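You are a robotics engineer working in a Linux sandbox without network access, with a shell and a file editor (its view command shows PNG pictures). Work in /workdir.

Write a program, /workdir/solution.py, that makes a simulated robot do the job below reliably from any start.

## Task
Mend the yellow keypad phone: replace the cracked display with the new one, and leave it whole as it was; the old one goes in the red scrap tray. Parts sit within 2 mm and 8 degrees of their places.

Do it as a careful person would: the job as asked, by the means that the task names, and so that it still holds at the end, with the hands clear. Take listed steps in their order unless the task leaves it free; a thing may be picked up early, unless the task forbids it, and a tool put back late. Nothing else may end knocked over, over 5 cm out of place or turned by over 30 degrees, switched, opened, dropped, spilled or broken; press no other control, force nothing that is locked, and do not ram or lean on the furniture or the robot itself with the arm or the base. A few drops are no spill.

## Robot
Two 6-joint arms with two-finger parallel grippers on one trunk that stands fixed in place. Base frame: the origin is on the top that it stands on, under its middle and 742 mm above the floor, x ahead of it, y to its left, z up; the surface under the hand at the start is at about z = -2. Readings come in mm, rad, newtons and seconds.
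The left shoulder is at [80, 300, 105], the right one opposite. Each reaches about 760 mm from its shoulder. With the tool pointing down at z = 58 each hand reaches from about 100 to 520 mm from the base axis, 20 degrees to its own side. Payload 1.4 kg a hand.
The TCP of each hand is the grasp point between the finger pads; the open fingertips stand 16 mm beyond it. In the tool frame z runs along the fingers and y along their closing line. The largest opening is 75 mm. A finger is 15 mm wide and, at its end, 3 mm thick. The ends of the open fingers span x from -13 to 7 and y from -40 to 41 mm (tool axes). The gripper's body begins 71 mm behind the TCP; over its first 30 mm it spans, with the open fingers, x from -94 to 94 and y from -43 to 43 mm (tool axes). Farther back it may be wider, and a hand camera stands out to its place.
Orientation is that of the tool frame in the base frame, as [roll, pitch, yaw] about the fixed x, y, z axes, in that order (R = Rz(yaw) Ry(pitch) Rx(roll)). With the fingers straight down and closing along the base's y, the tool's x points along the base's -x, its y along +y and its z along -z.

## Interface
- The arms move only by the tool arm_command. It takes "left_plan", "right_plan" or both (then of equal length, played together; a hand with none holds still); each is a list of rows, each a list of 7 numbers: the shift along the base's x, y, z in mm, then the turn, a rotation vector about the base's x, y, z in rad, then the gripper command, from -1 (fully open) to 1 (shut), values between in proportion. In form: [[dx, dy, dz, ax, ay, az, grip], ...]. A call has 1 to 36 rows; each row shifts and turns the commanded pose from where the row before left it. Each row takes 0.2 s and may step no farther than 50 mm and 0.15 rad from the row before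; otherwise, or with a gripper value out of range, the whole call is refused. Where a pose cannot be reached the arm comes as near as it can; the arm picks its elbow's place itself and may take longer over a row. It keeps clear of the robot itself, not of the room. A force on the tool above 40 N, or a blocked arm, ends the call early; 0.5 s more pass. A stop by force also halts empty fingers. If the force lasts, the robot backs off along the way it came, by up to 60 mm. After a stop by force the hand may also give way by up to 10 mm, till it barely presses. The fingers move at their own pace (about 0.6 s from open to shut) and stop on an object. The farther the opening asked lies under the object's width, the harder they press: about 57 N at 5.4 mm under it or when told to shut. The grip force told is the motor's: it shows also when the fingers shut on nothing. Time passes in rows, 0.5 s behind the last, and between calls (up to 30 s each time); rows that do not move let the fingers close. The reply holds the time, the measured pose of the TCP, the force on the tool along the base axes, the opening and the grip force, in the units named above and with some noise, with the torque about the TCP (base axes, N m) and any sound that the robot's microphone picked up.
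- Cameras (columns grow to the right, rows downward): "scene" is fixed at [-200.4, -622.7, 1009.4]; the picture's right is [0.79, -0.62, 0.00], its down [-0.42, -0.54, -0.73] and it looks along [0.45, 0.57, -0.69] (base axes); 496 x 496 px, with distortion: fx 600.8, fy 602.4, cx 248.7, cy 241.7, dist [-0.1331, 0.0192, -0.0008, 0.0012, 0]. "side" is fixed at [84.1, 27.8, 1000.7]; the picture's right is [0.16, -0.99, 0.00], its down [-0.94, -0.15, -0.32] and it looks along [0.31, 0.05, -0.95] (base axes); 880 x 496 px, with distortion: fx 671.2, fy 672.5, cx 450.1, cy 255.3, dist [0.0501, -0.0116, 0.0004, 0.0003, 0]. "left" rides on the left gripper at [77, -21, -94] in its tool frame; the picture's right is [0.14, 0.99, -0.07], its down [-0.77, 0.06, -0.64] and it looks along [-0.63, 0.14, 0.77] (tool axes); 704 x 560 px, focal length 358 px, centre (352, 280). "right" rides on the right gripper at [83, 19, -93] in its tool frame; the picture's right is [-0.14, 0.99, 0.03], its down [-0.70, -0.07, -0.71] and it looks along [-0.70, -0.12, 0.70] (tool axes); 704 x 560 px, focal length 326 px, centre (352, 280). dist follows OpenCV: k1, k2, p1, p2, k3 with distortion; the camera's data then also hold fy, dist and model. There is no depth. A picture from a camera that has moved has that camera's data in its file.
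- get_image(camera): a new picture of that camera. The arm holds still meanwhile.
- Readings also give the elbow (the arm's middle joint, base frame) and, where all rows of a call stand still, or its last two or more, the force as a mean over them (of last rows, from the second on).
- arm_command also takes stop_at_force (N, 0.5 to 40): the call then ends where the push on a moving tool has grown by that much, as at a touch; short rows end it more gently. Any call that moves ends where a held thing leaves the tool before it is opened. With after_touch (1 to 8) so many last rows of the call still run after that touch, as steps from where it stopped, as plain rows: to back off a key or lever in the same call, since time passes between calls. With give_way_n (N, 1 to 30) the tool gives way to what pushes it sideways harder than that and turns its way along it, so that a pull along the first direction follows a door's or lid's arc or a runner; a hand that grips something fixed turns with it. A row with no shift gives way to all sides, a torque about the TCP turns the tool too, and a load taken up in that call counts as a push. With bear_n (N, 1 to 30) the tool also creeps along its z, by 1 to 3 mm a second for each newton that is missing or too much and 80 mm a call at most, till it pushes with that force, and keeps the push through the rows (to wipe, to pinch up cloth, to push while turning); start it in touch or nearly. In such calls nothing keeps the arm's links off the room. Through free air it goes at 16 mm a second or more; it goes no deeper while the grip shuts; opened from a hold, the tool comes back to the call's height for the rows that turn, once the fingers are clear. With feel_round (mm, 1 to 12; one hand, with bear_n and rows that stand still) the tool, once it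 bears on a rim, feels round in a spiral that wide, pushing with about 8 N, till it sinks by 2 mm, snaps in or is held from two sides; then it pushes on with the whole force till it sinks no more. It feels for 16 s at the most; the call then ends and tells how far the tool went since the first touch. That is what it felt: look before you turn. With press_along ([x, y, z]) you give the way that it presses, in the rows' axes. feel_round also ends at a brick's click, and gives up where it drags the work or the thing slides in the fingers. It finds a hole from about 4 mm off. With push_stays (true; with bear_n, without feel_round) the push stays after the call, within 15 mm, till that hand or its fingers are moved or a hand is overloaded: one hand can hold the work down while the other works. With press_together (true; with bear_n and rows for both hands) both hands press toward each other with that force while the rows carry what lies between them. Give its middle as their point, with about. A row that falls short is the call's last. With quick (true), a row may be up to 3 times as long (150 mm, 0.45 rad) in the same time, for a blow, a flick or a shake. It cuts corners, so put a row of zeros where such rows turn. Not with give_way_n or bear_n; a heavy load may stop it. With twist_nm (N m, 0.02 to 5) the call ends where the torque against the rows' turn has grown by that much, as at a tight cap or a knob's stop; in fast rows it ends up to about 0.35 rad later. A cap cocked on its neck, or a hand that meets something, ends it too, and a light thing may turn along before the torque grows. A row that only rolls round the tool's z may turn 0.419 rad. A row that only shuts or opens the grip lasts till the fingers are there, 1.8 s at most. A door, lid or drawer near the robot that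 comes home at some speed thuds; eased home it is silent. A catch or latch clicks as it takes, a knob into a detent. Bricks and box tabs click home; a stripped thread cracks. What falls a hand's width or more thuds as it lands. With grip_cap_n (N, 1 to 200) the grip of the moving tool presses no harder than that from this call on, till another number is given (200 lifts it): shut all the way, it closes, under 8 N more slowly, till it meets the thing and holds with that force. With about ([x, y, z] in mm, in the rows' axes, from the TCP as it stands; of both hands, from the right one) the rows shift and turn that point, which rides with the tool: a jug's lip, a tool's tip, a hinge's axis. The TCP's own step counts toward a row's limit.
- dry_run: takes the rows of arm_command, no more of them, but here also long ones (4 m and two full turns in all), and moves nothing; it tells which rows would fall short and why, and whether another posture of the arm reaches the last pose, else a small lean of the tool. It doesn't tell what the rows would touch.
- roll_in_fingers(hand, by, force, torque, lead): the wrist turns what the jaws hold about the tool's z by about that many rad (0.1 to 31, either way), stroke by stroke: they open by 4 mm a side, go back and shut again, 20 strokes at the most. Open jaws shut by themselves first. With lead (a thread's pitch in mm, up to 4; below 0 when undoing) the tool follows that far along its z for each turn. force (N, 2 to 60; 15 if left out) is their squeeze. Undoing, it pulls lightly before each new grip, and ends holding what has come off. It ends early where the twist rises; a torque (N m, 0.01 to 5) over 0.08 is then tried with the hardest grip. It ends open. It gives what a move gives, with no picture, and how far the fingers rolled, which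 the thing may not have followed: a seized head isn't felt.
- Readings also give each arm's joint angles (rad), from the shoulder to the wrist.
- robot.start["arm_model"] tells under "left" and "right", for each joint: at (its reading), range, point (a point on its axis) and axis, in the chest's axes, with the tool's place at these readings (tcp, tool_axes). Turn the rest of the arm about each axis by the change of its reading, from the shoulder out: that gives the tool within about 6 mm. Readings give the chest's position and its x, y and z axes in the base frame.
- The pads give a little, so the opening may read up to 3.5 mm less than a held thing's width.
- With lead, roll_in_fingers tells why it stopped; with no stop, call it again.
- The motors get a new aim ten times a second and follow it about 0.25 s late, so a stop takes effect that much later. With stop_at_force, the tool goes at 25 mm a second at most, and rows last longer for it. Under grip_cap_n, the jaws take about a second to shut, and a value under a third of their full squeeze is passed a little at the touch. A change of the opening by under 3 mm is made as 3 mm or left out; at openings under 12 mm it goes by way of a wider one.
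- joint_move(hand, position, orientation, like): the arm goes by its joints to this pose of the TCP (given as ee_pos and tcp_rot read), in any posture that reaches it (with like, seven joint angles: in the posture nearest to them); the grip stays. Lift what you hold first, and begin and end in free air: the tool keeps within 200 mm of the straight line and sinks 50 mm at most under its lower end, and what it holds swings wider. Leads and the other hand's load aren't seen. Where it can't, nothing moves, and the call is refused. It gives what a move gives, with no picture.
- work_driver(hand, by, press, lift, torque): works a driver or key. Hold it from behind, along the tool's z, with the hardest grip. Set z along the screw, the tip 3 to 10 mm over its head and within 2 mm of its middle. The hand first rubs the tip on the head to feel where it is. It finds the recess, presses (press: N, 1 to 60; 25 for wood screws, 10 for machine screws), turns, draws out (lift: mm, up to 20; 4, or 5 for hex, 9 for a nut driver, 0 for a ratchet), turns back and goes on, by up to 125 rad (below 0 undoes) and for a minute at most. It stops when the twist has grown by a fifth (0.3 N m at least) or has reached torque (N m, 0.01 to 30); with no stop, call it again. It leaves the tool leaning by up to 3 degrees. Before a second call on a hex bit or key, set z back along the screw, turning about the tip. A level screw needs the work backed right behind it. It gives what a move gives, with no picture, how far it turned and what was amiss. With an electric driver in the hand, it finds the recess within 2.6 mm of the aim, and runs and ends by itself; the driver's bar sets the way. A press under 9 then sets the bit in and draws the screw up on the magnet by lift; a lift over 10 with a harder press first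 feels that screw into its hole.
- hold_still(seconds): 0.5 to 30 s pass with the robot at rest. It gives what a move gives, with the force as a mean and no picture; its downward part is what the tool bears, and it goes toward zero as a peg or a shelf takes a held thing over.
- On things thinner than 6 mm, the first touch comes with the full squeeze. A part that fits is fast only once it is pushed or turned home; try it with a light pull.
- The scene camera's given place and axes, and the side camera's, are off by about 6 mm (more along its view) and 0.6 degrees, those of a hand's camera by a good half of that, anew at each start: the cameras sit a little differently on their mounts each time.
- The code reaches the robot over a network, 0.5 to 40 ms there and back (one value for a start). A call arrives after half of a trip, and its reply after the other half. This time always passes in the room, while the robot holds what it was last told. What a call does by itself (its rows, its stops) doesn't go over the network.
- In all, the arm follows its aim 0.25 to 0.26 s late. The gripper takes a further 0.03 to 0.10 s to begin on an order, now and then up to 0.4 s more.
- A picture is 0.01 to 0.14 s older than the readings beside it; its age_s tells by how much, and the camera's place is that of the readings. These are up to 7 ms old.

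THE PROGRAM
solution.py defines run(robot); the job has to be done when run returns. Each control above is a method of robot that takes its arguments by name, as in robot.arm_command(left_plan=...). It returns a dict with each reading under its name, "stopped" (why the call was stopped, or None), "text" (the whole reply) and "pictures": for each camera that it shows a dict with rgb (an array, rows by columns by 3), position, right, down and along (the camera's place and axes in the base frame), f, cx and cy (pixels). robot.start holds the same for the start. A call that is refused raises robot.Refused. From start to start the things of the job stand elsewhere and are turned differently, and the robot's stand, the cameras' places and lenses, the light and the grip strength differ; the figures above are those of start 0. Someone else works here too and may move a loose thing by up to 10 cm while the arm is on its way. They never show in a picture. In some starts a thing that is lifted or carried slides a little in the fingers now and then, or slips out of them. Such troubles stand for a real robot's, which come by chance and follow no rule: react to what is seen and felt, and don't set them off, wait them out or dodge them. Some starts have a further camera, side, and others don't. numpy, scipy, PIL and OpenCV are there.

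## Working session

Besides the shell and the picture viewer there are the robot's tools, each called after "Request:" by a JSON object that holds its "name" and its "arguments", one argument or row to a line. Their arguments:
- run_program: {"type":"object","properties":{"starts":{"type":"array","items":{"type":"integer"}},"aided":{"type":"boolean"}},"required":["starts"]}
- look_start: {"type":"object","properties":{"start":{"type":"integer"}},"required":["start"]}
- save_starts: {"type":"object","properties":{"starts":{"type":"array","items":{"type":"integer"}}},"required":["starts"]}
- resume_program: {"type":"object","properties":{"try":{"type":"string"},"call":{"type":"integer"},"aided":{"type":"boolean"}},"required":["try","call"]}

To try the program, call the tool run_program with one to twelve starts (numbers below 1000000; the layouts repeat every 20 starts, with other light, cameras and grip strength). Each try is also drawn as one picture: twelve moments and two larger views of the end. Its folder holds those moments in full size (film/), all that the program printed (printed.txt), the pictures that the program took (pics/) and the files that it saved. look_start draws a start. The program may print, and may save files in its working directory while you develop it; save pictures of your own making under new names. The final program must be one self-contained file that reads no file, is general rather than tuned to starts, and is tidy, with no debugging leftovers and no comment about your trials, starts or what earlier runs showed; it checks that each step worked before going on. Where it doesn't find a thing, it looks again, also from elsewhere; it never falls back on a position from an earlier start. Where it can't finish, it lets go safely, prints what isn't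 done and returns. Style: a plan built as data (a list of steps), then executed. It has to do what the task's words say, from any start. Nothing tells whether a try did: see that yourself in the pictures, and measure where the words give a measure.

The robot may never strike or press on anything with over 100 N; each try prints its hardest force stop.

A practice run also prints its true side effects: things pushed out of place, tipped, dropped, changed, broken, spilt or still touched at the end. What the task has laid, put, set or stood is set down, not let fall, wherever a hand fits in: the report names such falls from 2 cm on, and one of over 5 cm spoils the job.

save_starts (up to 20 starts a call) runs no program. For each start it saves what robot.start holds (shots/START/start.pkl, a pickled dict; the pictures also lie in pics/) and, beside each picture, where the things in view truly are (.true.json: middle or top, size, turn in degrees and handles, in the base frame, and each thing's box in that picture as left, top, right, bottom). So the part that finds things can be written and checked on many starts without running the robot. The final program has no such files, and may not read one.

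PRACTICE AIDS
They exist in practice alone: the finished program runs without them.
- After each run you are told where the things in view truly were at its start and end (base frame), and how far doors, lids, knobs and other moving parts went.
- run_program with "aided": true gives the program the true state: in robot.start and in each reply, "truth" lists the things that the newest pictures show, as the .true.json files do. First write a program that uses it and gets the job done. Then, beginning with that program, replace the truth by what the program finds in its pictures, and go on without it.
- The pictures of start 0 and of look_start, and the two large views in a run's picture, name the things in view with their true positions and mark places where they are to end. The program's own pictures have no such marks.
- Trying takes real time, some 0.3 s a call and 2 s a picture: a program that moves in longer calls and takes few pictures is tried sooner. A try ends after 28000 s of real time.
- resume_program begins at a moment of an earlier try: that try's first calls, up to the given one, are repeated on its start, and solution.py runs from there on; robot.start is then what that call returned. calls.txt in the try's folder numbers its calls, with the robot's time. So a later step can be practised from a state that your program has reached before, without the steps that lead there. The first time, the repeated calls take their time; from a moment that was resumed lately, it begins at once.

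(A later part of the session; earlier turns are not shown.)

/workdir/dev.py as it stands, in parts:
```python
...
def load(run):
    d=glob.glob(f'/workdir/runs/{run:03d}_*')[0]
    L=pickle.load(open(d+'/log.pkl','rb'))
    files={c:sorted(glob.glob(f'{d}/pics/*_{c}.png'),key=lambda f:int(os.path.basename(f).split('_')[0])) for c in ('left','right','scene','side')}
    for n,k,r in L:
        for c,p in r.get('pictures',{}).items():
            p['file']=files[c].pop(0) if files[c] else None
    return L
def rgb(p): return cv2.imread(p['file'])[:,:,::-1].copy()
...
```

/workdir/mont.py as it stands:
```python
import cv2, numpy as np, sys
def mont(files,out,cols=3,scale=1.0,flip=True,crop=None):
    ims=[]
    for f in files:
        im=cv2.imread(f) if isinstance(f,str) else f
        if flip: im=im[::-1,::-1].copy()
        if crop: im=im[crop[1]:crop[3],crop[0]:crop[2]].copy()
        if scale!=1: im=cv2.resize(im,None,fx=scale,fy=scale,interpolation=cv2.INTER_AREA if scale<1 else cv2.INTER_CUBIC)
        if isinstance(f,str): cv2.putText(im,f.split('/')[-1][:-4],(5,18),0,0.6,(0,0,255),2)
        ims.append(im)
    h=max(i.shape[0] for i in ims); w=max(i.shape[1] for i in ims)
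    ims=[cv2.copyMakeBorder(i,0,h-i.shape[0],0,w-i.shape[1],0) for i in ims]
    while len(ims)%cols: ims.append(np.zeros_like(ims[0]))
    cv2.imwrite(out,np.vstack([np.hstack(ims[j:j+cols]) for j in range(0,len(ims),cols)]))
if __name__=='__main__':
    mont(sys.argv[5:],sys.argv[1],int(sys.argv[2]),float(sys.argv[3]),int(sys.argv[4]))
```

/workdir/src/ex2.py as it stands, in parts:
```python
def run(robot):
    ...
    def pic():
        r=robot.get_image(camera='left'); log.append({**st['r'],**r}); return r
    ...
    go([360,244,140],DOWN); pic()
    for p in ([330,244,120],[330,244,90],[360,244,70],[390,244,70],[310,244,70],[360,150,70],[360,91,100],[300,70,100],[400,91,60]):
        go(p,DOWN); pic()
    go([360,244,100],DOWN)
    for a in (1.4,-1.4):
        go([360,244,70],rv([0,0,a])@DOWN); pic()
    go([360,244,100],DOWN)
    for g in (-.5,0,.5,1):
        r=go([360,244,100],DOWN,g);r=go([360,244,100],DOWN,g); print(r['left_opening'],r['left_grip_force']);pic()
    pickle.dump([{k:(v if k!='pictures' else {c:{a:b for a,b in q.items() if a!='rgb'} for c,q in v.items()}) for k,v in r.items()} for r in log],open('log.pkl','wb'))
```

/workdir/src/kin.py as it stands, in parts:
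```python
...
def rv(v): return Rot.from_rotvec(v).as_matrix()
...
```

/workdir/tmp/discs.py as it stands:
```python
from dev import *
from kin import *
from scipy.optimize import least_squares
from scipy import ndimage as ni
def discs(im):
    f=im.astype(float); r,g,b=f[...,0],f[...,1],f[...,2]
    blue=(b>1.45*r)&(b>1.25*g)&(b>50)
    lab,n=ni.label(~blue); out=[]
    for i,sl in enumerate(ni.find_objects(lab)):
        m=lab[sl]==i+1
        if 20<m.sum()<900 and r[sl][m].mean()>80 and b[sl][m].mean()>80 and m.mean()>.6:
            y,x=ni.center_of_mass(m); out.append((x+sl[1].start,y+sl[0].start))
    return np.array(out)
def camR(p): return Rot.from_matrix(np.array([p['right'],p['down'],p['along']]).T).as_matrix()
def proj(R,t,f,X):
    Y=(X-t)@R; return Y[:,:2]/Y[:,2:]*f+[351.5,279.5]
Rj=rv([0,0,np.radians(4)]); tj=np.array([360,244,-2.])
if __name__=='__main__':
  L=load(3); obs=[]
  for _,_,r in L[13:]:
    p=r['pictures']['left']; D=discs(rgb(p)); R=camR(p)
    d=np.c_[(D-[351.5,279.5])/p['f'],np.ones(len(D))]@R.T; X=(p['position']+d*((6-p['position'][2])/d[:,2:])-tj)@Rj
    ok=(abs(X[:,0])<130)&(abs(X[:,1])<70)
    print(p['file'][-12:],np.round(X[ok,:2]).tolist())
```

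View /workdir/tmp/m.png

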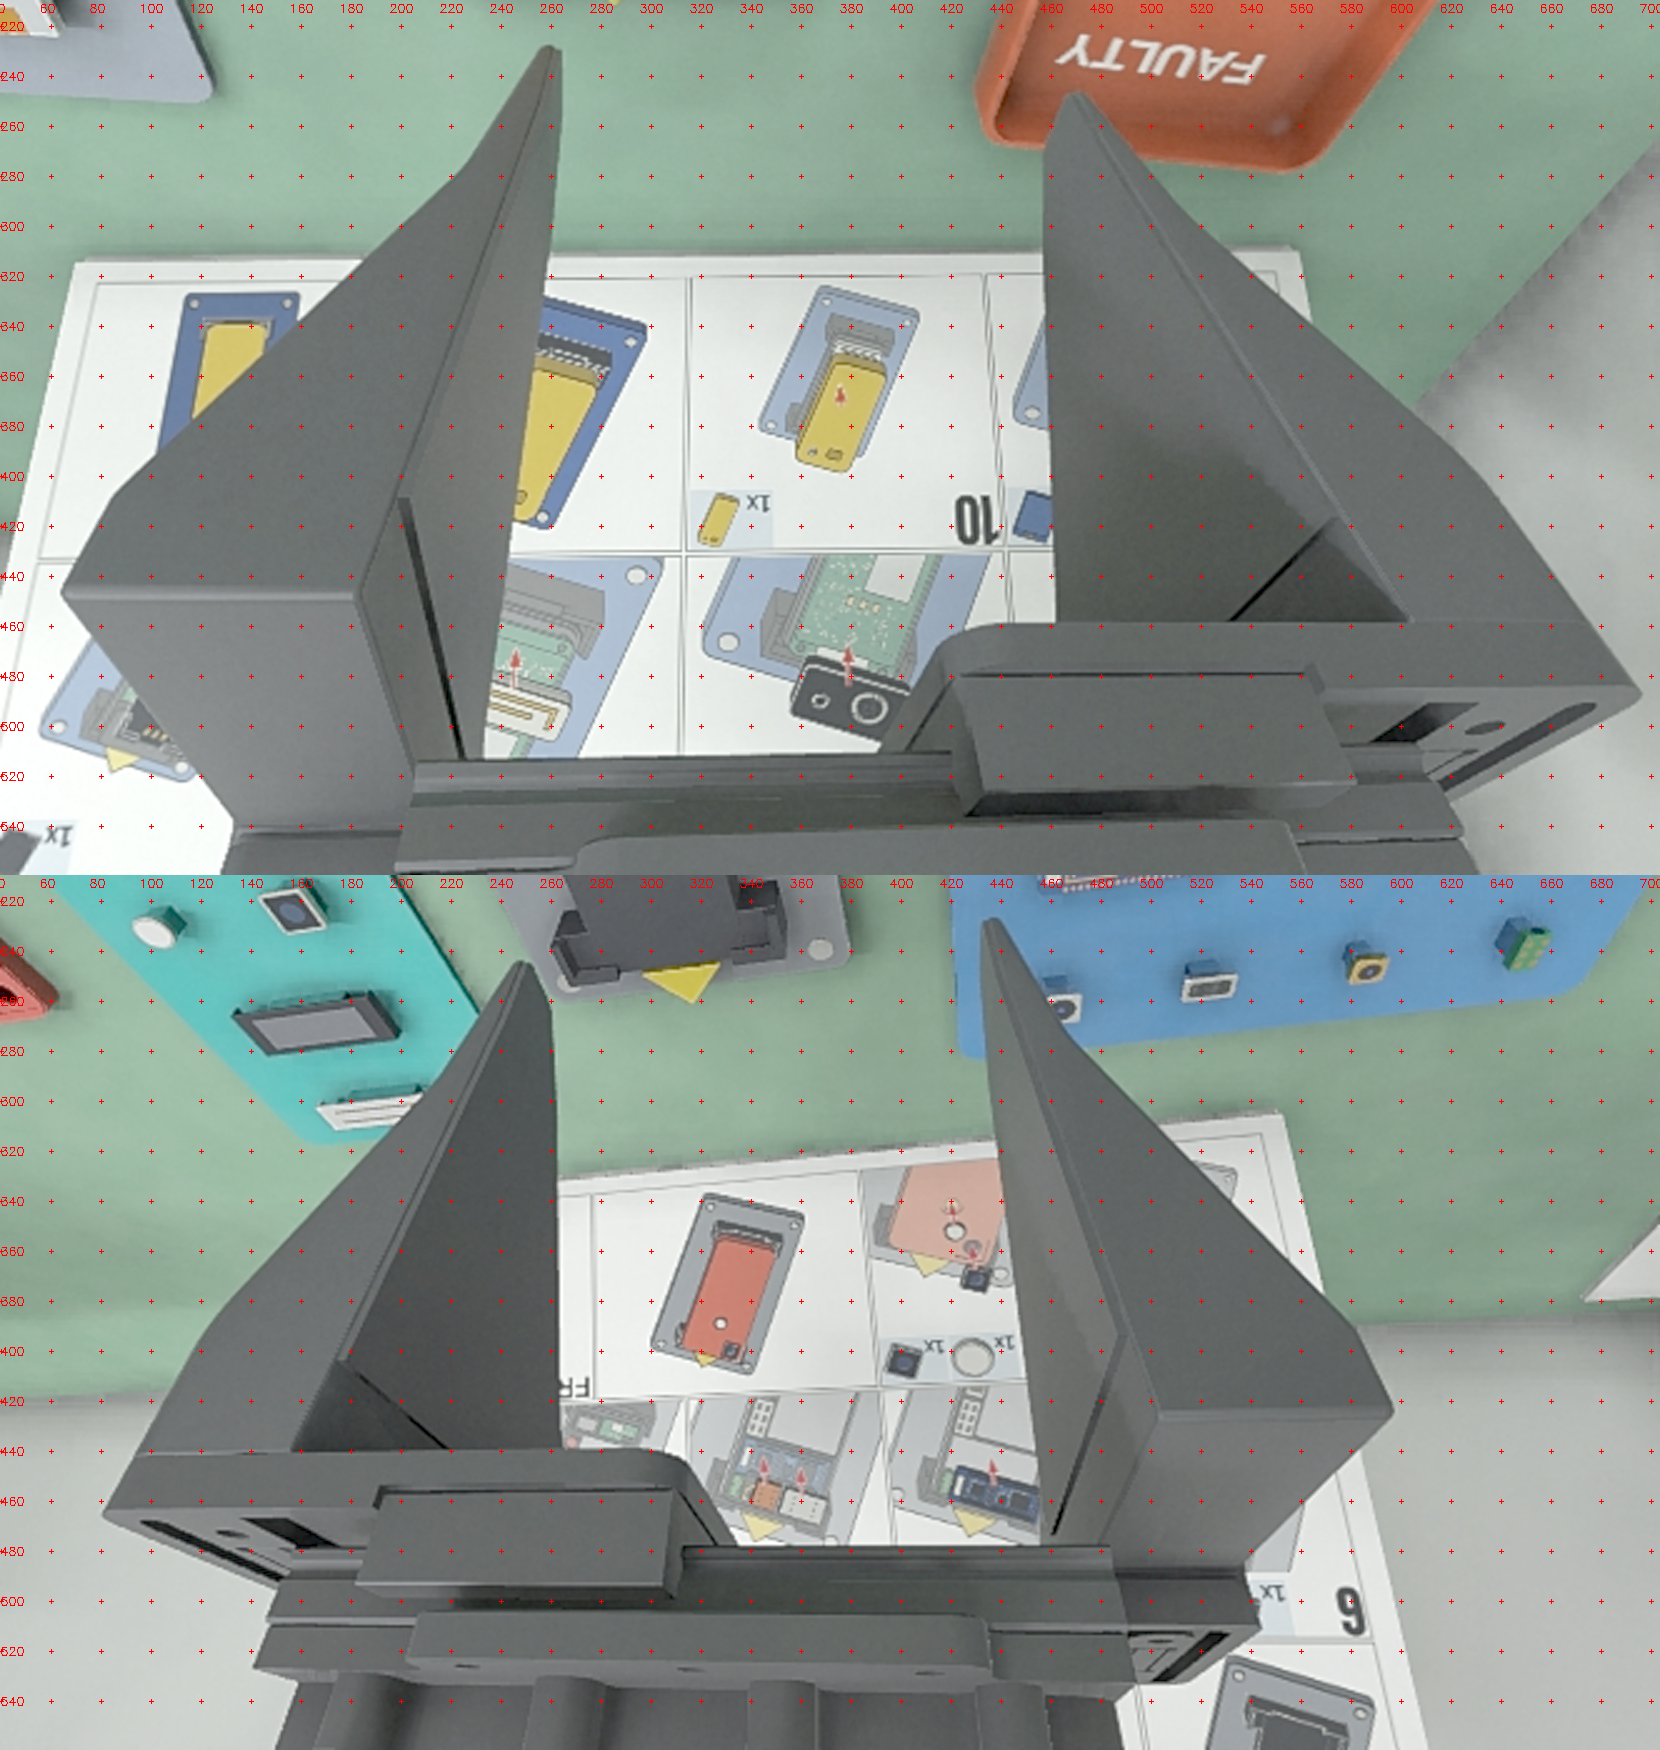

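```bash
cd /workdir; python3 - <<'EOF'
from dev import *
sys.path.insert(0,'tmp')
from discs import *
s=pickle.load(open('shots/0/start.pkl','rb'))
V={'left':dict(tip=((261,228),(470,247)),tipo=((256.5,228),(473,247.5)),bend=((225,279),(512,293)),bend2=((85,408),(632,400)),infront=((199,408),(575,417)),inback=((264.5,252),(457,270))),
'right':dict(tip=((434,227),(249,244)),tipo=((438.5,227.5),(245,244)),bend=((468,273),(216,285)),bend2=((581,390),(123,390)),infront=((488,393),(175,402)),inback=((433.5,250),(261,270)))}
for h in V:
    p=s['pictures'][h]; Rt=Rot.from_euler('xyz',s[h+'_tcp_rot']).as_matrix()
    R=Rt.T@camR(p); t=Rt.T@(p['position']-s[h+'_ee_pos']); sg=1 if h=='left' else -1
    for n,(a,b) in V[h].items():
        r=least_squares(lambda x:(proj(R,t,p['f'],np.array([x*[1,-sg,1],x*[1,sg,1]]))-[a,b]).ravel(),[0,38,0.])
        print(h,n,r.x,r.fun)
    for uv in ([(470,247),(465,248),(457,270),(462,458),(575,417),(603,457),(531,458)] if h=='left' else [(249,244),(252,245),(261,270),(264,438),(175,402),(157,440),(220,438)]):
        d=R@np.r_[(np.array(uv)-[351.5,279.5])/p['f'],1]; print('   ',t+d*(sg*37.5-t[1])/d[1])
# jig
L=load(3); P={r['pictures']['left']['file'][-12:-9]:r['pictures']['left'] for _,_,r in L}
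p=P['044']
def uv(x,y): return (703-(200+(x+.5)/4-.5),559-(170+(y+.5)/4-.5))
D=np.array([uv(318,977),uv(1001,983),uv(451,166),uv(873,155)])
def f(x):
    X=np.array([[-x[6],x[7],5],[-x[6],-x[7],5],[x[6],x[7],5],[x[6],-x[7],5]])
    return np.r_[(proj(rv(x[:3])@Rj.T@camR(p),x[3:6],p['f'],X)-D).ravel(),x[6]-71]
r=least_squares(f,np.r_[0,0,0,Rj.T@(p['position']-tj),70,36]); print(r.x,r.fun,Rj.T@(p['position']-tj))
R=rv(r.x[:3])@Rj.T@camR(p); t=r.x[3:6]
def bp(x,y,ax,v):
    d=R@np.r_[(np.array(uv(x,y))-[351.5,279.5])/p['f'],1]; return t+d*(v-t[ax])/d[ax]
for q in [(640,1068),(234,1000),(1090,1000),(450,138),(410,877),(907,878),(281,977),(355,977)]: print(q,bp(*q,2,5))
x=bp(410,877,2,5)[0]
for q in [(385,805),(921,807),(540,823),(765,823)]: print(q,bp(*q,0,x))
print(bp(640,1099,0,bp(640,1068,2,5)[0]))
for z in (38,40):
  for q in [(650,706),(421,650),(879,650),(650,68),(730,116)]: print(q,bp(*q,2,z))
print(bp(650,775,0,-55))
EOF
```

```text
left tip [17.779 34.264  3.032] [-0.079  0.967  0.085 -1.052]
left tipo [17.308 35.703  3.589] [-0.075  0.927  0.082 -1.011]
left bend [ 15.526  40.911 -18.387] [ 0.109 -1.758 -0.122  1.972]
left bend2 [  8.183  62.156 -50.559] [ 0.1   -7.039 -0.125  8.76 ]
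left infront [ 16.164  37.915 -56.917] [-0.025  2.174  0.029 -2.531]
left inback [ 7.577 33.492  4.074] [-0.144  2.01   0.156 -2.171]
    [13.913 37.5    8.437]
    [11.404 37.5   11.424]
    [ 1.696 37.5   10.709]
    [-39.985  37.5   -40.954]
    [ 16.227  37.5   -57.529]
    [ 17.261  37.5   -66.226]
    [ -3.715  37.5   -57.084]
right tip [ 6.874 36.465  8.375] [ 0.002  0.02  -0.002 -0.022]
right tipo [ 6.897 38.064  8.157] [-0.053 -0.581  0.057  0.624]
right bend [  3.836  44.618 -12.618] [-0.25  -3.311  0.274  3.637]
right bend2 [ -4.407  66.459 -49.743] [-0.237 -7.036  0.281  8.344]
right infront [  6.913  39.481 -56.916] [-0.012 -0.375  0.013  0.422]
right inback [-8.051 37.28  10.782] [ 0.229  2.783 -0.245 -2.968]
    [  5.447 -37.5    10.254]
    [  3.317 -37.5    12.205]
    [ -9.356 -37.5    10.278]
    [-51.51  -37.5   -45.826]
    [  9.561 -37.5   -58.05 ]
    [ 10.189 -37.5   -67.386]
    [-17.247 -37.5   -57.554]
[  -0.038   -0.055   -0.045 -129.893   -4.736  157.388   71.      36.437] [ 0.009 -0.052  0.01   0.05  -0.013  0.038 -0.018 -0.037 -0.   ] [-126.487   -8.297  165.7  ]
(640, 1068) [-80.07    1.445   5.   ]
(234, 1000) [-73.53   45.162   5.   ]
(1090, 1000) [-72.72  -45.312   5.   ]
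(450, 138) [79.058 37.45   5.   ]
(410, 877) [-59.536  27.773   5.   ]
(907, 878) [-59.42  -27.918   5.   ]
(281, 977) [-71.01   40.497   5.   ]
(355, 977) [-70.945  32.388   5.   ]
(385, 805) [-59.536  27.718  22.108]
(921, 807) [-59.536 -27.616  21.798]
(540, 823) [-59.536  11.826  18.148]
(765, 823) [-59.536 -11.848  18.238]
[-80.07    1.801  -4.838]
(650, 706) [-57.404  -0.398  38.   ]
(421, 650) [-50.893  22.53   38.   ]
(879, 650) [-51.179 -22.757  38.   ]
(650, 68) [49.44   0.556 38.   ]
(730, 116) [ 37.183 -10.71   38.   ]
(650, 706) [-58.619  -0.471  40.   ]
(421, 650) [-52.217  22.073  40.   ]
(879, 650) [-52.497 -22.455  40.   ]
(650, 68) [46.436  0.468 40.   ]
(730, 116) [ 34.384 -10.61   40.   ]
[-55.      0.175  20.145]
```

```bash
cd /workdir; cat > src/vis0.py <<'EOF'
import numpy as np, cv2
from scipy.spatial.transform import Rotation as Rot

def rv(v): return cv2.Rodrigues(np.asarray(v,float))[0]
def vec(R): return Rot.from_matrix(R).as_rotvec()
def pose(p=(0,0,0),R=None):
    T=np.eye(4); T[:3,3]=p
    if R is not None: T[:3,:3]=R if np.ndim(R)==2 else rv(R)
    return T
def inv(T): return np.linalg.inv(T)
def apply(T,X): return np.asarray(X,float)@T[:3,:3].T+T[:3,3]
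def twist(T): return np.r_[T[:3,3],vec(T[:3,:3])]
def untwist(x): return pose(x[:3],x[3:])
def cam_pose(p): return pose(p['position'],Rot.from_matrix(np.array([p['right'],p['down'],p['along']]).T).as_matrix())
def tool_pose(r,h): return pose(r[h+'_ee_pos'],Rot.from_euler('xyz',r[h+'_tcp_rot']).as_matrix())

def prism(outline,z0,z1):
    o=np.asarray(outline,float)
    return np.vstack([np.c_[o,np.full(len(o),z)] for z in (z0,z1)])
def box(x0,x1,y0,y1,z0,z1,r=0):
    if not r: return prism([(x0,y0),(x1,y0),(x1,y1),(x0,y1)],z0,z1)
    a=np.linspace(0,np.pi/2,6)
    return prism([(x+r*np.cos(t+k*np.pi/2),y+r*np.sin(t+k*np.pi/2)) for k,(x,y) in enumerate([(x1-r,y1-r),(x0+r,y1-r),(x0+r,y0+r),(x1-r,y0+r)]) for t in a],z0,z1)
def disc(x,y,r,z0,z1):
    a=np.arange(20)*np.pi/10
    return prism(np.c_[x+r*np.cos(a),y+r*np.sin(a)],z0,z1)

PALETTE=dict(table=(85,130,103),blue=(30,58,115),steel=(150,155,155),black=(36,38,40),yellow=(180,140,25),finger=(48,50,50),
  mat=(118,124,136),white=(185,190,188),orange=(165,100,40),dot=(50,140,95),red=(140,45,35),pcb=(25,85,45),gold=(190,160,70),bright=(130,150,135),cell=(30,55,110),rib=(85,90,100))

class View:
    def __init__(s,pic):
        s.rgb=pic['rgb']; s.f=float(pic['f']); s.c=np.array([pic['cx'],pic['cy']])-.5
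        s.im=cv2.GaussianBlur(s.rgb.astype(np.float32),(0,0),.7)
        s.h,s.w=s.rgb.shape[:2]
    def project(s,X): return X[:,:2]/np.maximum(X[:,2:],1)*s.f+s.c
    def sample(s,uv): return cv2.remap(s.im,uv[...,0].astype(np.float32),uv[...,1].astype(np.float32),cv2.INTER_LINEAR,borderMode=cv2.BORDER_REPLICATE)

def outlines(view,scene,ground='table',gap=4.,palette=PALETTE):
    """scene: [(solids, camera_from_body)], drawn in order; solid = (vertices, colour, weight)"""
    ids=np.zeros((view.h,view.w),np.uint8); cols=[palette[ground]]; rows=[]
    for b,(solids,T) in enumerate(scene):
        base=0
        for V,col,wt in solids:
            X=apply(T,V); uv=view.project(X); cols.append(palette[col]); k=len(cols)-1
            i=cv2.convexHull(uv.astype(np.float32),returnPoints=False)[:,0]; j=np.roll(i,-1)
            cv2.fillConvexPoly(ids,np.round(uv[i]*16).astype(np.int32),k,cv2.LINE_8,4)
            if wt and X[:,2].min()>15:
                d=uv[j]-uv[i]; ln=np.hypot(*d.T)+1e-9; cum=np.r_[0,np.cumsum(ln)]
                n=int(np.clip(cum[-1]/gap,12,400)); a=(np.arange(n)+.5)*cum[-1]/n
                e=np.searchsorted(cum,a)-1; t=(a-cum[e])/ln[e]
                t=t*X[i[e],2]/(t*X[i[e],2]+(1-t)*X[j[e],2])
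                P=V[i[e]]*(1-t[:,None])+V[j[e]]*t[:,None]
                rows.append(dict(P=P,uv=view.project(apply(T,P)),n=np.c_[d[e,1],-d[e,0]]/ln[e,None],id=np.full(n,k),body=np.full(n,b),w=np.full(n,float(wt)),i=i[e]+base,j=j[e]+base,t=t))
            base+=len(V)
    E={k:np.concatenate([r[k] for r in rows]) for k in rows[0]}
    def at(o):
        q=np.round(E['uv']+o*E['n']).astype(int)
        return ids[np.clip(q[:,1],0,view.h-1),np.clip(q[:,0],0,view.w-1)]
    out=at(2.)
    ok=(at(-1.)==E['id'])&(at(-2.5)<=E['id'])&(out<E['id'])&(at(3.5)<E['id'])&(E['uv']>4).all(1)&(E['uv']<(view.w-5,view.h-5)).all(1)
    lc=np.log(np.array(cols,float)+12)
    E['e']=lc[out]-lc[E['id']]; E['out']=out
    ok&=np.linalg.norm(E['e'],axis=1)>.25
    return {k:v[ok] for k,v in E.items()},ids
def pick(E,m): return {k:v[m] for k,v in E.items()}
CHROMA=np.eye(3)-.5/3
def unit(e):
    e=e@CHROMA; return e/np.linalg.norm(e,axis=-1,keepdims=True)
def peaks(view,E,R):
    o=np.arange(-R-2,R+3.); tg=E['n'][:,::-1]*(1,-1)
    uv=E['uv'][:,None]+o[None,:,None]*E['n'][:,None]
    pr=sum(view.sample(uv+k*tg[:,None]) for k in (-1.3,0,1.3))/3
    g=np.linalg.norm(pr[:,2:]-pr[:,:-2],axis=2)
    lg=np.log(pr+12); c=(lg[:,4:]-lg[:,:-4])@CHROMA
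    along=np.einsum('nkc,nc->nk',c,unit(E['e'])); cos=along/(np.linalg.norm(c,axis=2)+1e-6)
    size=np.linalg.norm(E['e']@CHROMA,axis=1)[:,None]
    a,b,d=g[:,:-2],g[:,1:-1],g[:,2:]
    q=((b>=a)&(b>d)&(b>5))*np.clip((along-.04)/np.minimum(.45*size,.3),0,1)*np.clip((cos-.2)/.5,0,1)
    off=o[2:-2]+np.clip(.5*(a-d)/np.minimum(a-2*b+d,-1e-6),-.5,.5)
    return off,q
def jacobian(view,T,E):
    X=apply(T,E['P']); uv=view.project(X); n=E['n']
    g=np.c_[n,-(n*X[:,:2]).sum(1)/X[:,2]]*view.f/X[:,2:]
    return ((uv-E['uv'])*n).sum(1),g,X
def solve(view,E,off,q,T,T0,info,sigmas,frame):
    """frame: camera_from_frame in which the correction to T0 is expressed"""
    Fi=inv(frame); ar=np.arange(len(q))
    for sg in sigmas:
        d,g,X=jacobian(view,T,E); g=g@frame[:3,:3]; J=np.c_[g,np.cross(apply(Fi,X),g)]
        w=q/(1+((off-d[:,None])/sg)**2)**2; k=w.argmax(1); w=w[ar,k]; r=off[ar,k]-d
        W=w*E['w']/max(sg,1.)**2
        H=J.T@(J*W[:,None])+info
        x=np.linalg.solve(H,J.T@(W*r)-info@twist(Fi@T@inv(T0)@frame))
        T=frame@untwist(x)@Fi@T
    return T,r-J@x,q[ar,k],H
def search(view,E,R,turns=(0,),zooms=(1,),step=2):
    lg=np.log(cv2.GaussianBlur(view.im,(0,0),1.3)+12)
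    G=np.dstack([cv2.Sobel(lg,-1,1,0),cv2.Sobel(lg,-1,0,1)])/8
    c=E['uv'].mean(0); rel=E['uv']-c
    moves=[(rel@rv([0,0,a])[:2,:2].T*z-rel) for a in turns for z in zooms]
    n=R//step; m=int(np.abs(moves).max()/step)+1; pad=(n+m)*step
    G=np.pad(G,((pad,pad),(pad,pad),(0,0)))
    k=(E['n'][:,:,None]*(unit(E['e'])@CHROMA)[:,None]).reshape(-1,6).astype(np.float32)
    score=np.zeros((len(moves),2*n+1,2*n+1),np.float32); sh=np.round(np.array(moves)/step).astype(int)+m
    for i,(u,v) in enumerate(np.round(E['uv']).astype(int)):
        s=np.clip(G[v:v+2*pad+1:step,u:u+2*pad+1:step]@k[i]/.05-.1,0,1)*E['w'][i]
        for h,(a,b) in enumerate(sh[:,i]): score[h]+=s[b:b+2*n+1,a:a+2*n+1]
    h,b,a=np.unravel_index(score.argmax(),score.shape)
    return moves[h]+(np.array([a,b])-n)*step,score.max()/E['w'].sum()
def fit(view,scene,which,frame,sig,reach=0,turns=(0,),zooms=(1,),ground='table',palette=PALETTE,start=None):
    T0=scene[which][1]; T=T0 if start is None else start; scene=list(scene); info=np.diag(1/np.array(sig,float)**2)
    def edges(gap=4.):
        scene[which]=(scene[which][0],T); E,_=outlines(view,scene,ground,gap,palette); return pick(E,E['body']==which)
    if reach:
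        E=edges(6.)
        if len(E['w'])<8: return T,0,E
        mv,sc=search(view,E,reach,turns,zooms)
        T=solve(view,E,(mv*E['n']).sum(1)[:,None],np.full((len(mv),1),1e5),T,T0,info,[1e3]*4,frame)[0]
    for R,sigmas in ((7,(6,4,3,2,2)),(4,(2,1.5,1.2,1.2))):
        E=edges()
        if len(E['w'])<8: return T,0,E
        off,q=peaks(view,E,R); T,r,qq,H=solve(view,E,off,q,T,T0,info,sigmas,frame)
    E['r']=r; E['q']=qq; E['at']=view.project(apply(T,E['P']))+r[:,None]*E['n']
    return T,np.average((np.abs(r)<1)&(qq>.3),weights=E['w']),E
EOF
cat > src/mod0.py <<'EOF'
PAR=dict(px0=-76.,px1=83.,py=45.,pz=8.,pr=8.,dx0=-67.,dx1=74.,dy=36.2,dr=4.,dz=8.6,nx=57.5,ny=27.5,nz=24.,nl=14.,
 cx=55.,cy=23.5,cz0=26.,cz1=40.,cr=9.,hx=42.,hy=-11.,hr=3.3,ax0=61.,ax1=76.,ay=10.,az=20.,
 # finger A (y<0) and B
 tx=8.,tz=9.,ty=1.8,bx=-6.,bz=10.5,kx=-47.,kz=-43.,ux=5.,uz=12.,
 Ax=6.,Ay=7.5,Az=-13.,Cx=0.,Cy=28.5,Cz=-50.,Bx=6.,By=7.5,Bz=-13.,Dx=0.,Dy=28.5,Dz=-50.,fx=11.,fz=-57.,iy=0.)
def jig_model(p):
    S=[(box(p['px0'],p['px1'],-p['py'],p['py'],0,p['pz'],p['pr']),'blue',1)]
    S+=[(disc(x,y,p['dr'],p['pz'],p['dz']),'steel',2) for x in (p['dx0'],p['dx1']) for y in (-p['dy'],p['dy'])]
    S+=[(prism([(p['ax0'],p['ay']),(p['ax0'],-p['ay']),(p['ax1'],0)],p['pz'],p['az']),'yellow',0)]
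    S+=[(box(p['nx']-p['nl'],p['nx'],-p['ny'],p['ny'],p['pz'],p['nz']),'black',.5),(box(-50,50,-20,20,p['pz'],p['nz']),'black',0),(box(-p['nx'],-p['nx']+p['nl'],-p['ny'],p['ny'],p['pz'],p['nz']),'black',1)]
    return S
def cover_model(p):
    return [(box(-p['cx'],p['cx'],-p['cy'],p['cy'],p['cz0'],p['cz1'],p['cr']),'yellow',1),(disc(p['hx'],p['hy'],p['hr'],p['cz1'],p['cz1']),'black',1)]
def finger_model(p,opening,hand='left',wt=1):
    S=[]
    for sg,a,c in ((-1,'A','C'),(1,'B','D')):
        sg*=1 if hand=='left' else -1
        tip=np.array([p['tx'],p['iy'],p['tz']]); back=np.array([p['bx'],p['iy'],p['bz']]); root=np.array([p['kx'],p['iy'],p['kz']]); front=np.array([p['fx'],0,p['fz']])
        bend=np.array([p[a+'x'],p[a+'y'],p[a+'z']]); b2=np.array([p[c+'x'],p[c+'y'],p[c+'z']])
        m1=tip+.33*(front-tip); m2=back+.3*(root-back)
        for V,w in (([tip,tip+(0,p['ty'],0),(p['ux'],p['iy'],p['uz']),(p['ux'],p['ty'],p['uz']),back,bend,m1,m2],wt),([bend,m1,m2,b2,front,root],wt),([b2+(0,0,4),front+(0,0,5),root+(3,0,4),(16,36,-66),(16,-3,-66),(-60,-3,-60),(-60,36,-60)],0)):
            S.append(((np.array(V,float)+(0,opening/2,0))*(1,sg,1),'finger',w))
    S.append((box(-80,22,-60,60,-85,-62),'finger',0))
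    return S
EOF
cat >> dev.py <<'EOF'
def draw(view,Es,box=None,s=2,gamma=.75):
    if box is None:
        uv=np.vstack([E['uv'] for E in Es]); box=(max(0,int(uv[:,0].min())-15),max(0,int(uv[:,1].min())-15),min(view.w,int(uv[:,0].max())+15),min(view.h,int(uv[:,1].max())+15))
    x0,y0,x1,y1=box
    c=cv2.resize(view.rgb[y0:y1,x0:x1,::-1],None,fx=s,fy=s,interpolation=cv2.INTER_CUBIC); c=(255*(c/255.)**gamma).astype(np.uint8)
    for E in Es:
        if 'r' in E: P=E['at']-E['r'][:,None]*E['n']; good=(abs(E['r'])<1)&(E['q']>.3)
        else: P=E['uv']; good=np.ones(len(P),bool)
        for p,g in zip(P,good): cv2.circle(c,tuple(np.round(((p-(x0,y0)+.5)*s-.5)*16).astype(int)),20,(0,255,0) if g else (0,0,255),-1,cv2.LINE_AA,4)
    return c
EOF
cat > tmp/fing.py <<'EOF'
from dev import *
exec(open('src/vis0.py').read()+open('src/mod0.py').read())
obs=[]
for i in range(20):
    s=pickle.load(open(f'shots/{i}/start.pkl','rb'))
    for h in ('left','right'):
        p=s['pictures'][h]; obs.append(dict(v=View(p),h=h,op=75,key=(i,h),T0=inv(cam_pose(p))@tool_pose(s,h)))
L=load(3)
for _,_,r in L[-4:-1]:
    p=r['pictures']['left']; p['rgb']=rgb(p); obs.append(dict(v=View(p),h='left',op=r['left_opening'],key=(0,'left'),T0=obs[0]['T0']))
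for o,op in zip(obs[-3:],(56.25,37.5,18.75)): o['op']=op
keys=sorted({o['key'] for o in obs}); T={o['key']:None for o in obs}
names='tx tz ty bx bz kx ux uz Ax Ay Az Cx Cy Bx By Bz Dx Dy iy'.split(); P0=dict(PAR)
sig=np.array([3.5,3.5,5,.006,.006,.006])
for it in range(8):
    n=len(names); H=np.zeros((n+6*len(keys),)*2); b=np.zeros(len(H)); sc=[]
    for o in obs:
        M=finger_model(PAR,o['op'],o['h'])
        t,q,E=fit(o['v'],[(M,o['T0'])],0,np.eye(4),sig,reach=40 if it<4 else 0,zooms=(.92,.96,1,1.04,1.08),ground='bright',start=T[o['key']]); o['E']=E; sc.append(q)
        if o['op']==75: T[o['key']]=t
        t=T[o['key']]; E2=dict(E,uv=E['at']); d,g,X=jacobian(o['v'],t,E2)
        V=np.vstack([m[0] for m in M]); J=np.zeros((len(d),len(H))); gb=g@t[:3,:3]
        for a,nm in enumerate(names):
            dV=(np.vstack([m[0] for m in finger_model({**PAR,nm:PAR[nm]+1e-3},o['op'],o['h'])])-V)/1e-3
            J[:,a]=(gb*(dV[E['i']]*(1-E['t'][:,None])+dV[E['j']]*E['t'][:,None])).sum(1)
        k=n+6*keys.index(o['key']); J[:,k:k+6]=np.c_[g,np.cross(X,g)]
        w=E['q']/(1+(E['r']/(3 if it<3 else 1))**2)**2*2
        H+=J.T@(J*w[:,None]); b-=J.T@(w*d)
        if o['op']==75: H[k:k+6,k:k+6]+=np.diag(sig**-2); b[k:k+6]-=twist(t@inv(o['T0']))/sig**2
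    for a,nm in enumerate(names): H[a,a]+=1/25; b[a]-=(PAR[nm]-P0[nm])/25
    x=np.linalg.solve(H,b)
    for a,nm in enumerate(names): PAR[nm]+=x[a]
    for a,k in enumerate(keys): T[k]=untwist(x[n+6*a:n+6*a+6])@T[k]
    print(it,np.mean(sc),np.min(sc))
print({k:round(float(PAR[k]),2) for k in names}); print(np.sqrt(np.diag(np.linalg.inv(H))[:n]))
D=np.array([twist(T[o['key']]@inv(o['T0'])) for o in obs[:40]]); print(D.mean(0),D.std(0),abs(D).max(0),D[0]); print(np.round(sc,2))
mont([draw(o['v'],[o['E']],(40,190,680,520),1) for o in obs[:6]+obs[-3:]],'tmp/m.png',3,1,False)
EOF
time python3 tmp/fing.py
```

```text
0 0.6745913557831678 0.3604060913705584
1 0.8184911702580037 0.5037037037037037
2 0.8290341599736301 0.5862068965517241
3 0.8244064169206599 0.5755813953488372
4 0.8244820317144855 0.6141304347826086
5 0.8254635351974964 0.6096256684491979
6 0.8226521494952862 0.612565445026178
7 0.8215025897083759 0.6230366492146597
{'tx': 8.35, 'tz': 13.72, 'ty': 2.23, 'bx': -5.67, 'bz': 15.53, 'kx': -47.28, 'ux': 6.26, 'uz': 15.74, 'Ax': 9.49, 'Ay': 7.56, 'Az': -15.05, 'Cx': 9.78, 'Cy': 21.59, 'Bx': 8.2, 'By': 8.28, 'Bz': -12.26, 'Dx': 8.66, 'Dy': 23.91, 'iy': 1.06}
[0.537 0.544 0.054 0.545 0.553 0.735 0.577 0.526 0.485 0.083 0.544 0.484 0.281 0.611 0.221 0.603 0.66  0.499 0.068]
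[-0.076 -0.63   3.853 -0.001 -0.    -0.001] [2.601 2.331 4.508 0.004 0.006 0.007] [ 5.804  5.36  11.99   0.011  0.023  0.015] [-0.535 -2.38   3.685  0.002  0.023  0.007]
[0.79 0.96 0.81 0.85 0.72 0.8  0.62 0.91 0.88 0.83 0.84 0.96 0.76 0.98 0.77 0.9  0.98 0.89 0.79 0.98 0.85 0.93 0.8  0.98 0.68 0.85 0.69 0.74 0.71 0.84 0.7  0.8  0.91 0.84 0.76 0.73 0.92 0.89 0.77
 0.77 0.77 0.71 0.69]
real	0m6.407s
user	0m11.412s
sys	0m0.404s
```

View /workdir/tmp/m.png

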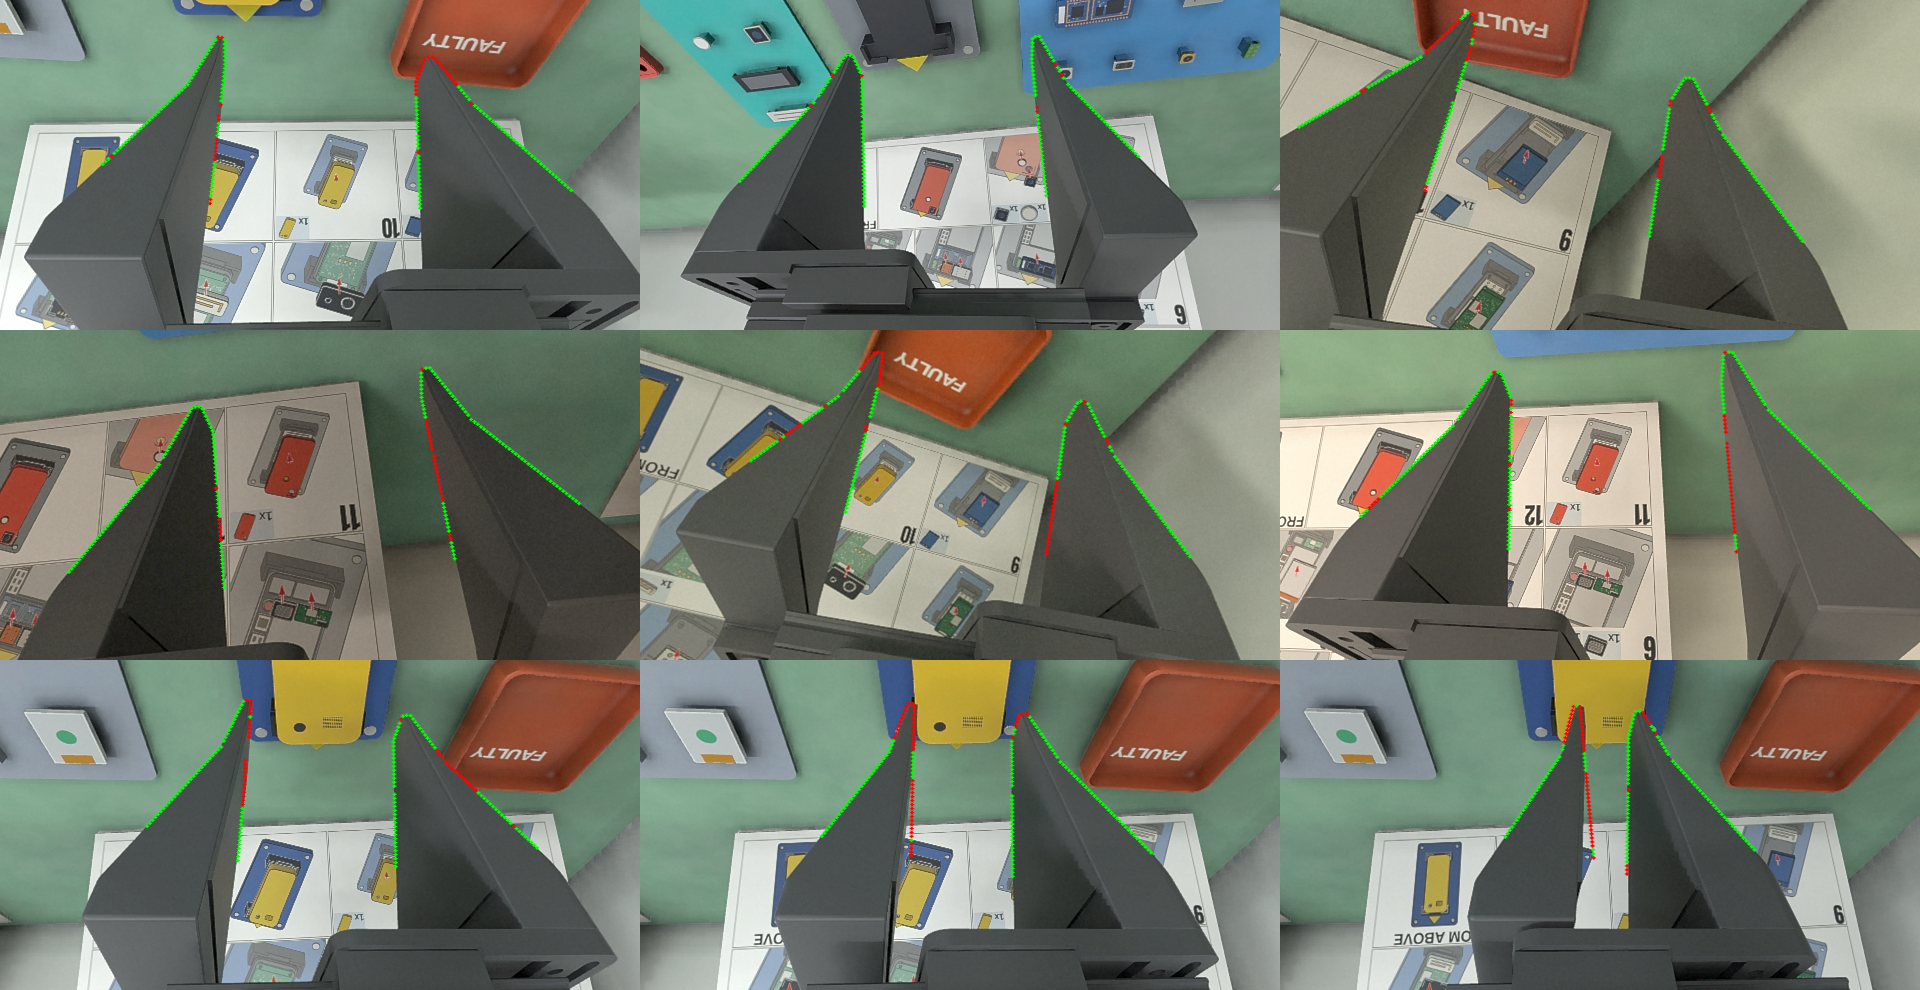

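```bash
cd /workdir; cat > ba.py <<'EOF'
from dev import *
def bundle(G,obs,PAR,names,scene_of,its=6,prior=3.,verbose=True,first=None):
    """obs: dicts with v, T (list of body poses cam_from_body; body 0 is fitted), scene_of(o,PAR)->scene"""
    fit,jacobian,twist,inv,untwist=[G[k] for k in 'fit jacobian twist inv untwist'.split()]
    P0=dict(PAR); n=len(names)
    for it in range(its):
        H=np.eye(n)/prior**2; b=-np.array([PAR[k]-P0[k] for k in names])/prior**2; sc=[]; back=[]
        for o in obs:
            S=scene_of(o,PAR); w_=o.get('which',0); sig=np.array(o.get('sig',[30,30,30,.1,.1,.1]))
            t,q,E=fit(o['v'],S,w_,np.eye(4),sig,ground=o.get('ground','table'),**(first if it==0 and first else {})); o['E']=E; o['T']=t; o['q']=q; sc.append(q)
            if q<.25: continue
            d,g,X=jacobian(o['v'],t,dict(E,uv=E['at'])); gb=g@t[:3,:3]
            V=np.vstack([m[0] for m in S[w_][0]]); A=np.zeros((len(d),n))
            for a,nm in enumerate(names):
                dV=(np.vstack([m[0] for m in scene_of(o,{**PAR,nm:PAR[nm]+1e-3})[w_][0]])-V)/1e-3
                A[:,a]=(gb*(dV[E['i']]*(1-E['t'][:,None])+dV[E['j']]*E['t'][:,None])).sum(1)
            B=np.c_[g,np.cross(X,g)]; w=E['w']*E['q']/(1+(E['r']/(4 if it<its/2 else 1.2))**2)**2
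            Hb=np.linalg.inv(B.T@(B*w[:,None])+np.diag(sig**-2.)); C=A.T@(B*w[:,None])
            H+=A.T@(A*w[:,None])-C@Hb@C.T; b+=-A.T@(w*d)+C@Hb@B.T@(w*d); back.append((o,Hb,C,B.T@(w*d)))
        x=np.linalg.solve(H,b)
        for a,nm in enumerate(names): PAR[nm]+=x[a]
        for o,Hb,C,g in back: o['T']=untwist(-Hb@(g+C.T@x))@o['T']
        if verbose: print(it,round(np.mean(sc),3),round(np.min(sc),3))
    sd=np.sqrt(np.diag(np.linalg.inv(H)))
    print(', '.join(f'{k}={PAR[k]:.2f}' for k in names)); print('sd',np.round(sd,2))
EOF
sed -i "s/ tx=8.,tz=9.,ty=1.8,bx=-6.,bz=10.5,kx=-47.,kz=-43.,ux=5.,uz=12.,/ tx=8.3,tz=13.7,ty=2.2,bx=-5.7,bz=15.5,kx=-47.,kz=-43.,ux=6.2,uz=15.7,/; s/ Ax=6.,Ay=7.5.*/ Ax=9.5,Ay=7.5,Az=-15.,Cx=9.8,Cy=21.6,Cz=-50.,Bx=8.2,By=8.3,Bz=-12.3,Dx=8.7,Dy=23.9,Dz=-50.,fx=11.,fz=-57.,iy=0.)/" src/mod0.py
cat > tmp/jig.py <<'EOF'
from ba import *
exec(open('src/vis0.py').read()+open('src/mod0.py').read())
L=load(3); obs=[]; TJ=pose((360,244,-2),(0,0,np.radians(4)))
s=L[0][2]; p=s['pictures']['left']; p['rgb']=rgb(p)
M=fit(View(p),[(finger_model(PAR,75),inv(cam_pose(p))@tool_pose(s,'left'))],0,np.eye(4),[3,3,5,.005,.005,.005],reach=40,zooms=(.95,1,1.05),ground='bright')[0]
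for i in (13,14,15,16,17,18,19,20,23,24):
    r=L[i][2]; p=r['pictures']['left']; p['rgb']=rgb(p)
    obs.append(dict(v=View(p),T=inv(cam_pose(p))@TJ,T0=inv(cam_pose(p))@TJ))
sc=lambda o,P:[(jig_model(P)+cover_model(P),o['T']),(finger_model(P,75,wt=0),M)]
bundle(globals(),obs,PAR,'px0 px1 py pz pr dx0 dx1 dy dr dz nx ny nz nl cy cz0 cz1 cr hx hy hr'.split(),sc,10,first=dict(reach=70,turns=(-.06,-.03,0,.03,.06),zooms=(.96,1,1.04,1.08)))
for o in obs: print(twist(inv(o['T0'])@o['T']),o['q'])
mont([draw(o['v'],[o['E']],s=1.8) for o in [obs[i] for i in (1,3,4,5,6,7,8,9)]],'tmp/m.png',3,1,True)
EOF
python3 tmp/jig.py
```

```text
0 0.68 0.44
1 0.875 0.778
2 0.967 0.87
3 0.983 0.869
4 0.982 0.865
5 0.982 0.865
6 0.983 0.868
7 0.983 0.868
8 0.983 0.866
9 0.983 0.866
px0=-79.82, px1=79.54, py=45.31, pz=10.05, pr=5.83, dx0=-71.01, dx1=71.04, dy=36.45, dr=3.82, dz=11.16, nx=59.32, ny=27.79, nz=27.48, nl=16.17, cy=23.54, cz0=25.59, cz1=39.81, cr=8.03, hx=42.13, hy=-10.95, hr=3.25
sd [0.08 0.15 0.05 0.17 0.14 0.06 0.13 0.05 0.03 0.15 0.05 0.05 0.2  0.1  0.03 0.16 0.16 0.12 0.1  0.09 0.06]
[-11.139   9.535  -0.787   0.035   0.057   0.049] 0.9886039886039886
[-8.954  8.772 -2.709  0.036  0.056  0.044] 0.9957173447537473
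[-7.482  7.915 -2.911  0.035  0.057  0.044] 1.0
[-5.874  7.642 -1.336  0.035  0.056  0.048] 0.9965576592082617
[-7.359  5.767  0.132  0.034  0.057  0.049] 0.9972144846796658
[-6.246  8.418 -3.8    0.036  0.056  0.044] 1.0
[-10.466   9.244   2.271   0.043   0.051   0.045] 1.0
[-13.134  13.33    5.148   0.049   0.044   0.044] 0.9966216216216216
[-5.275  2.093 -4.002  0.023  0.062  0.049] 0.9852164730728616
[-2.18   9.981 -2.031  0.036  0.04   0.042] 0.8657587548638133
```

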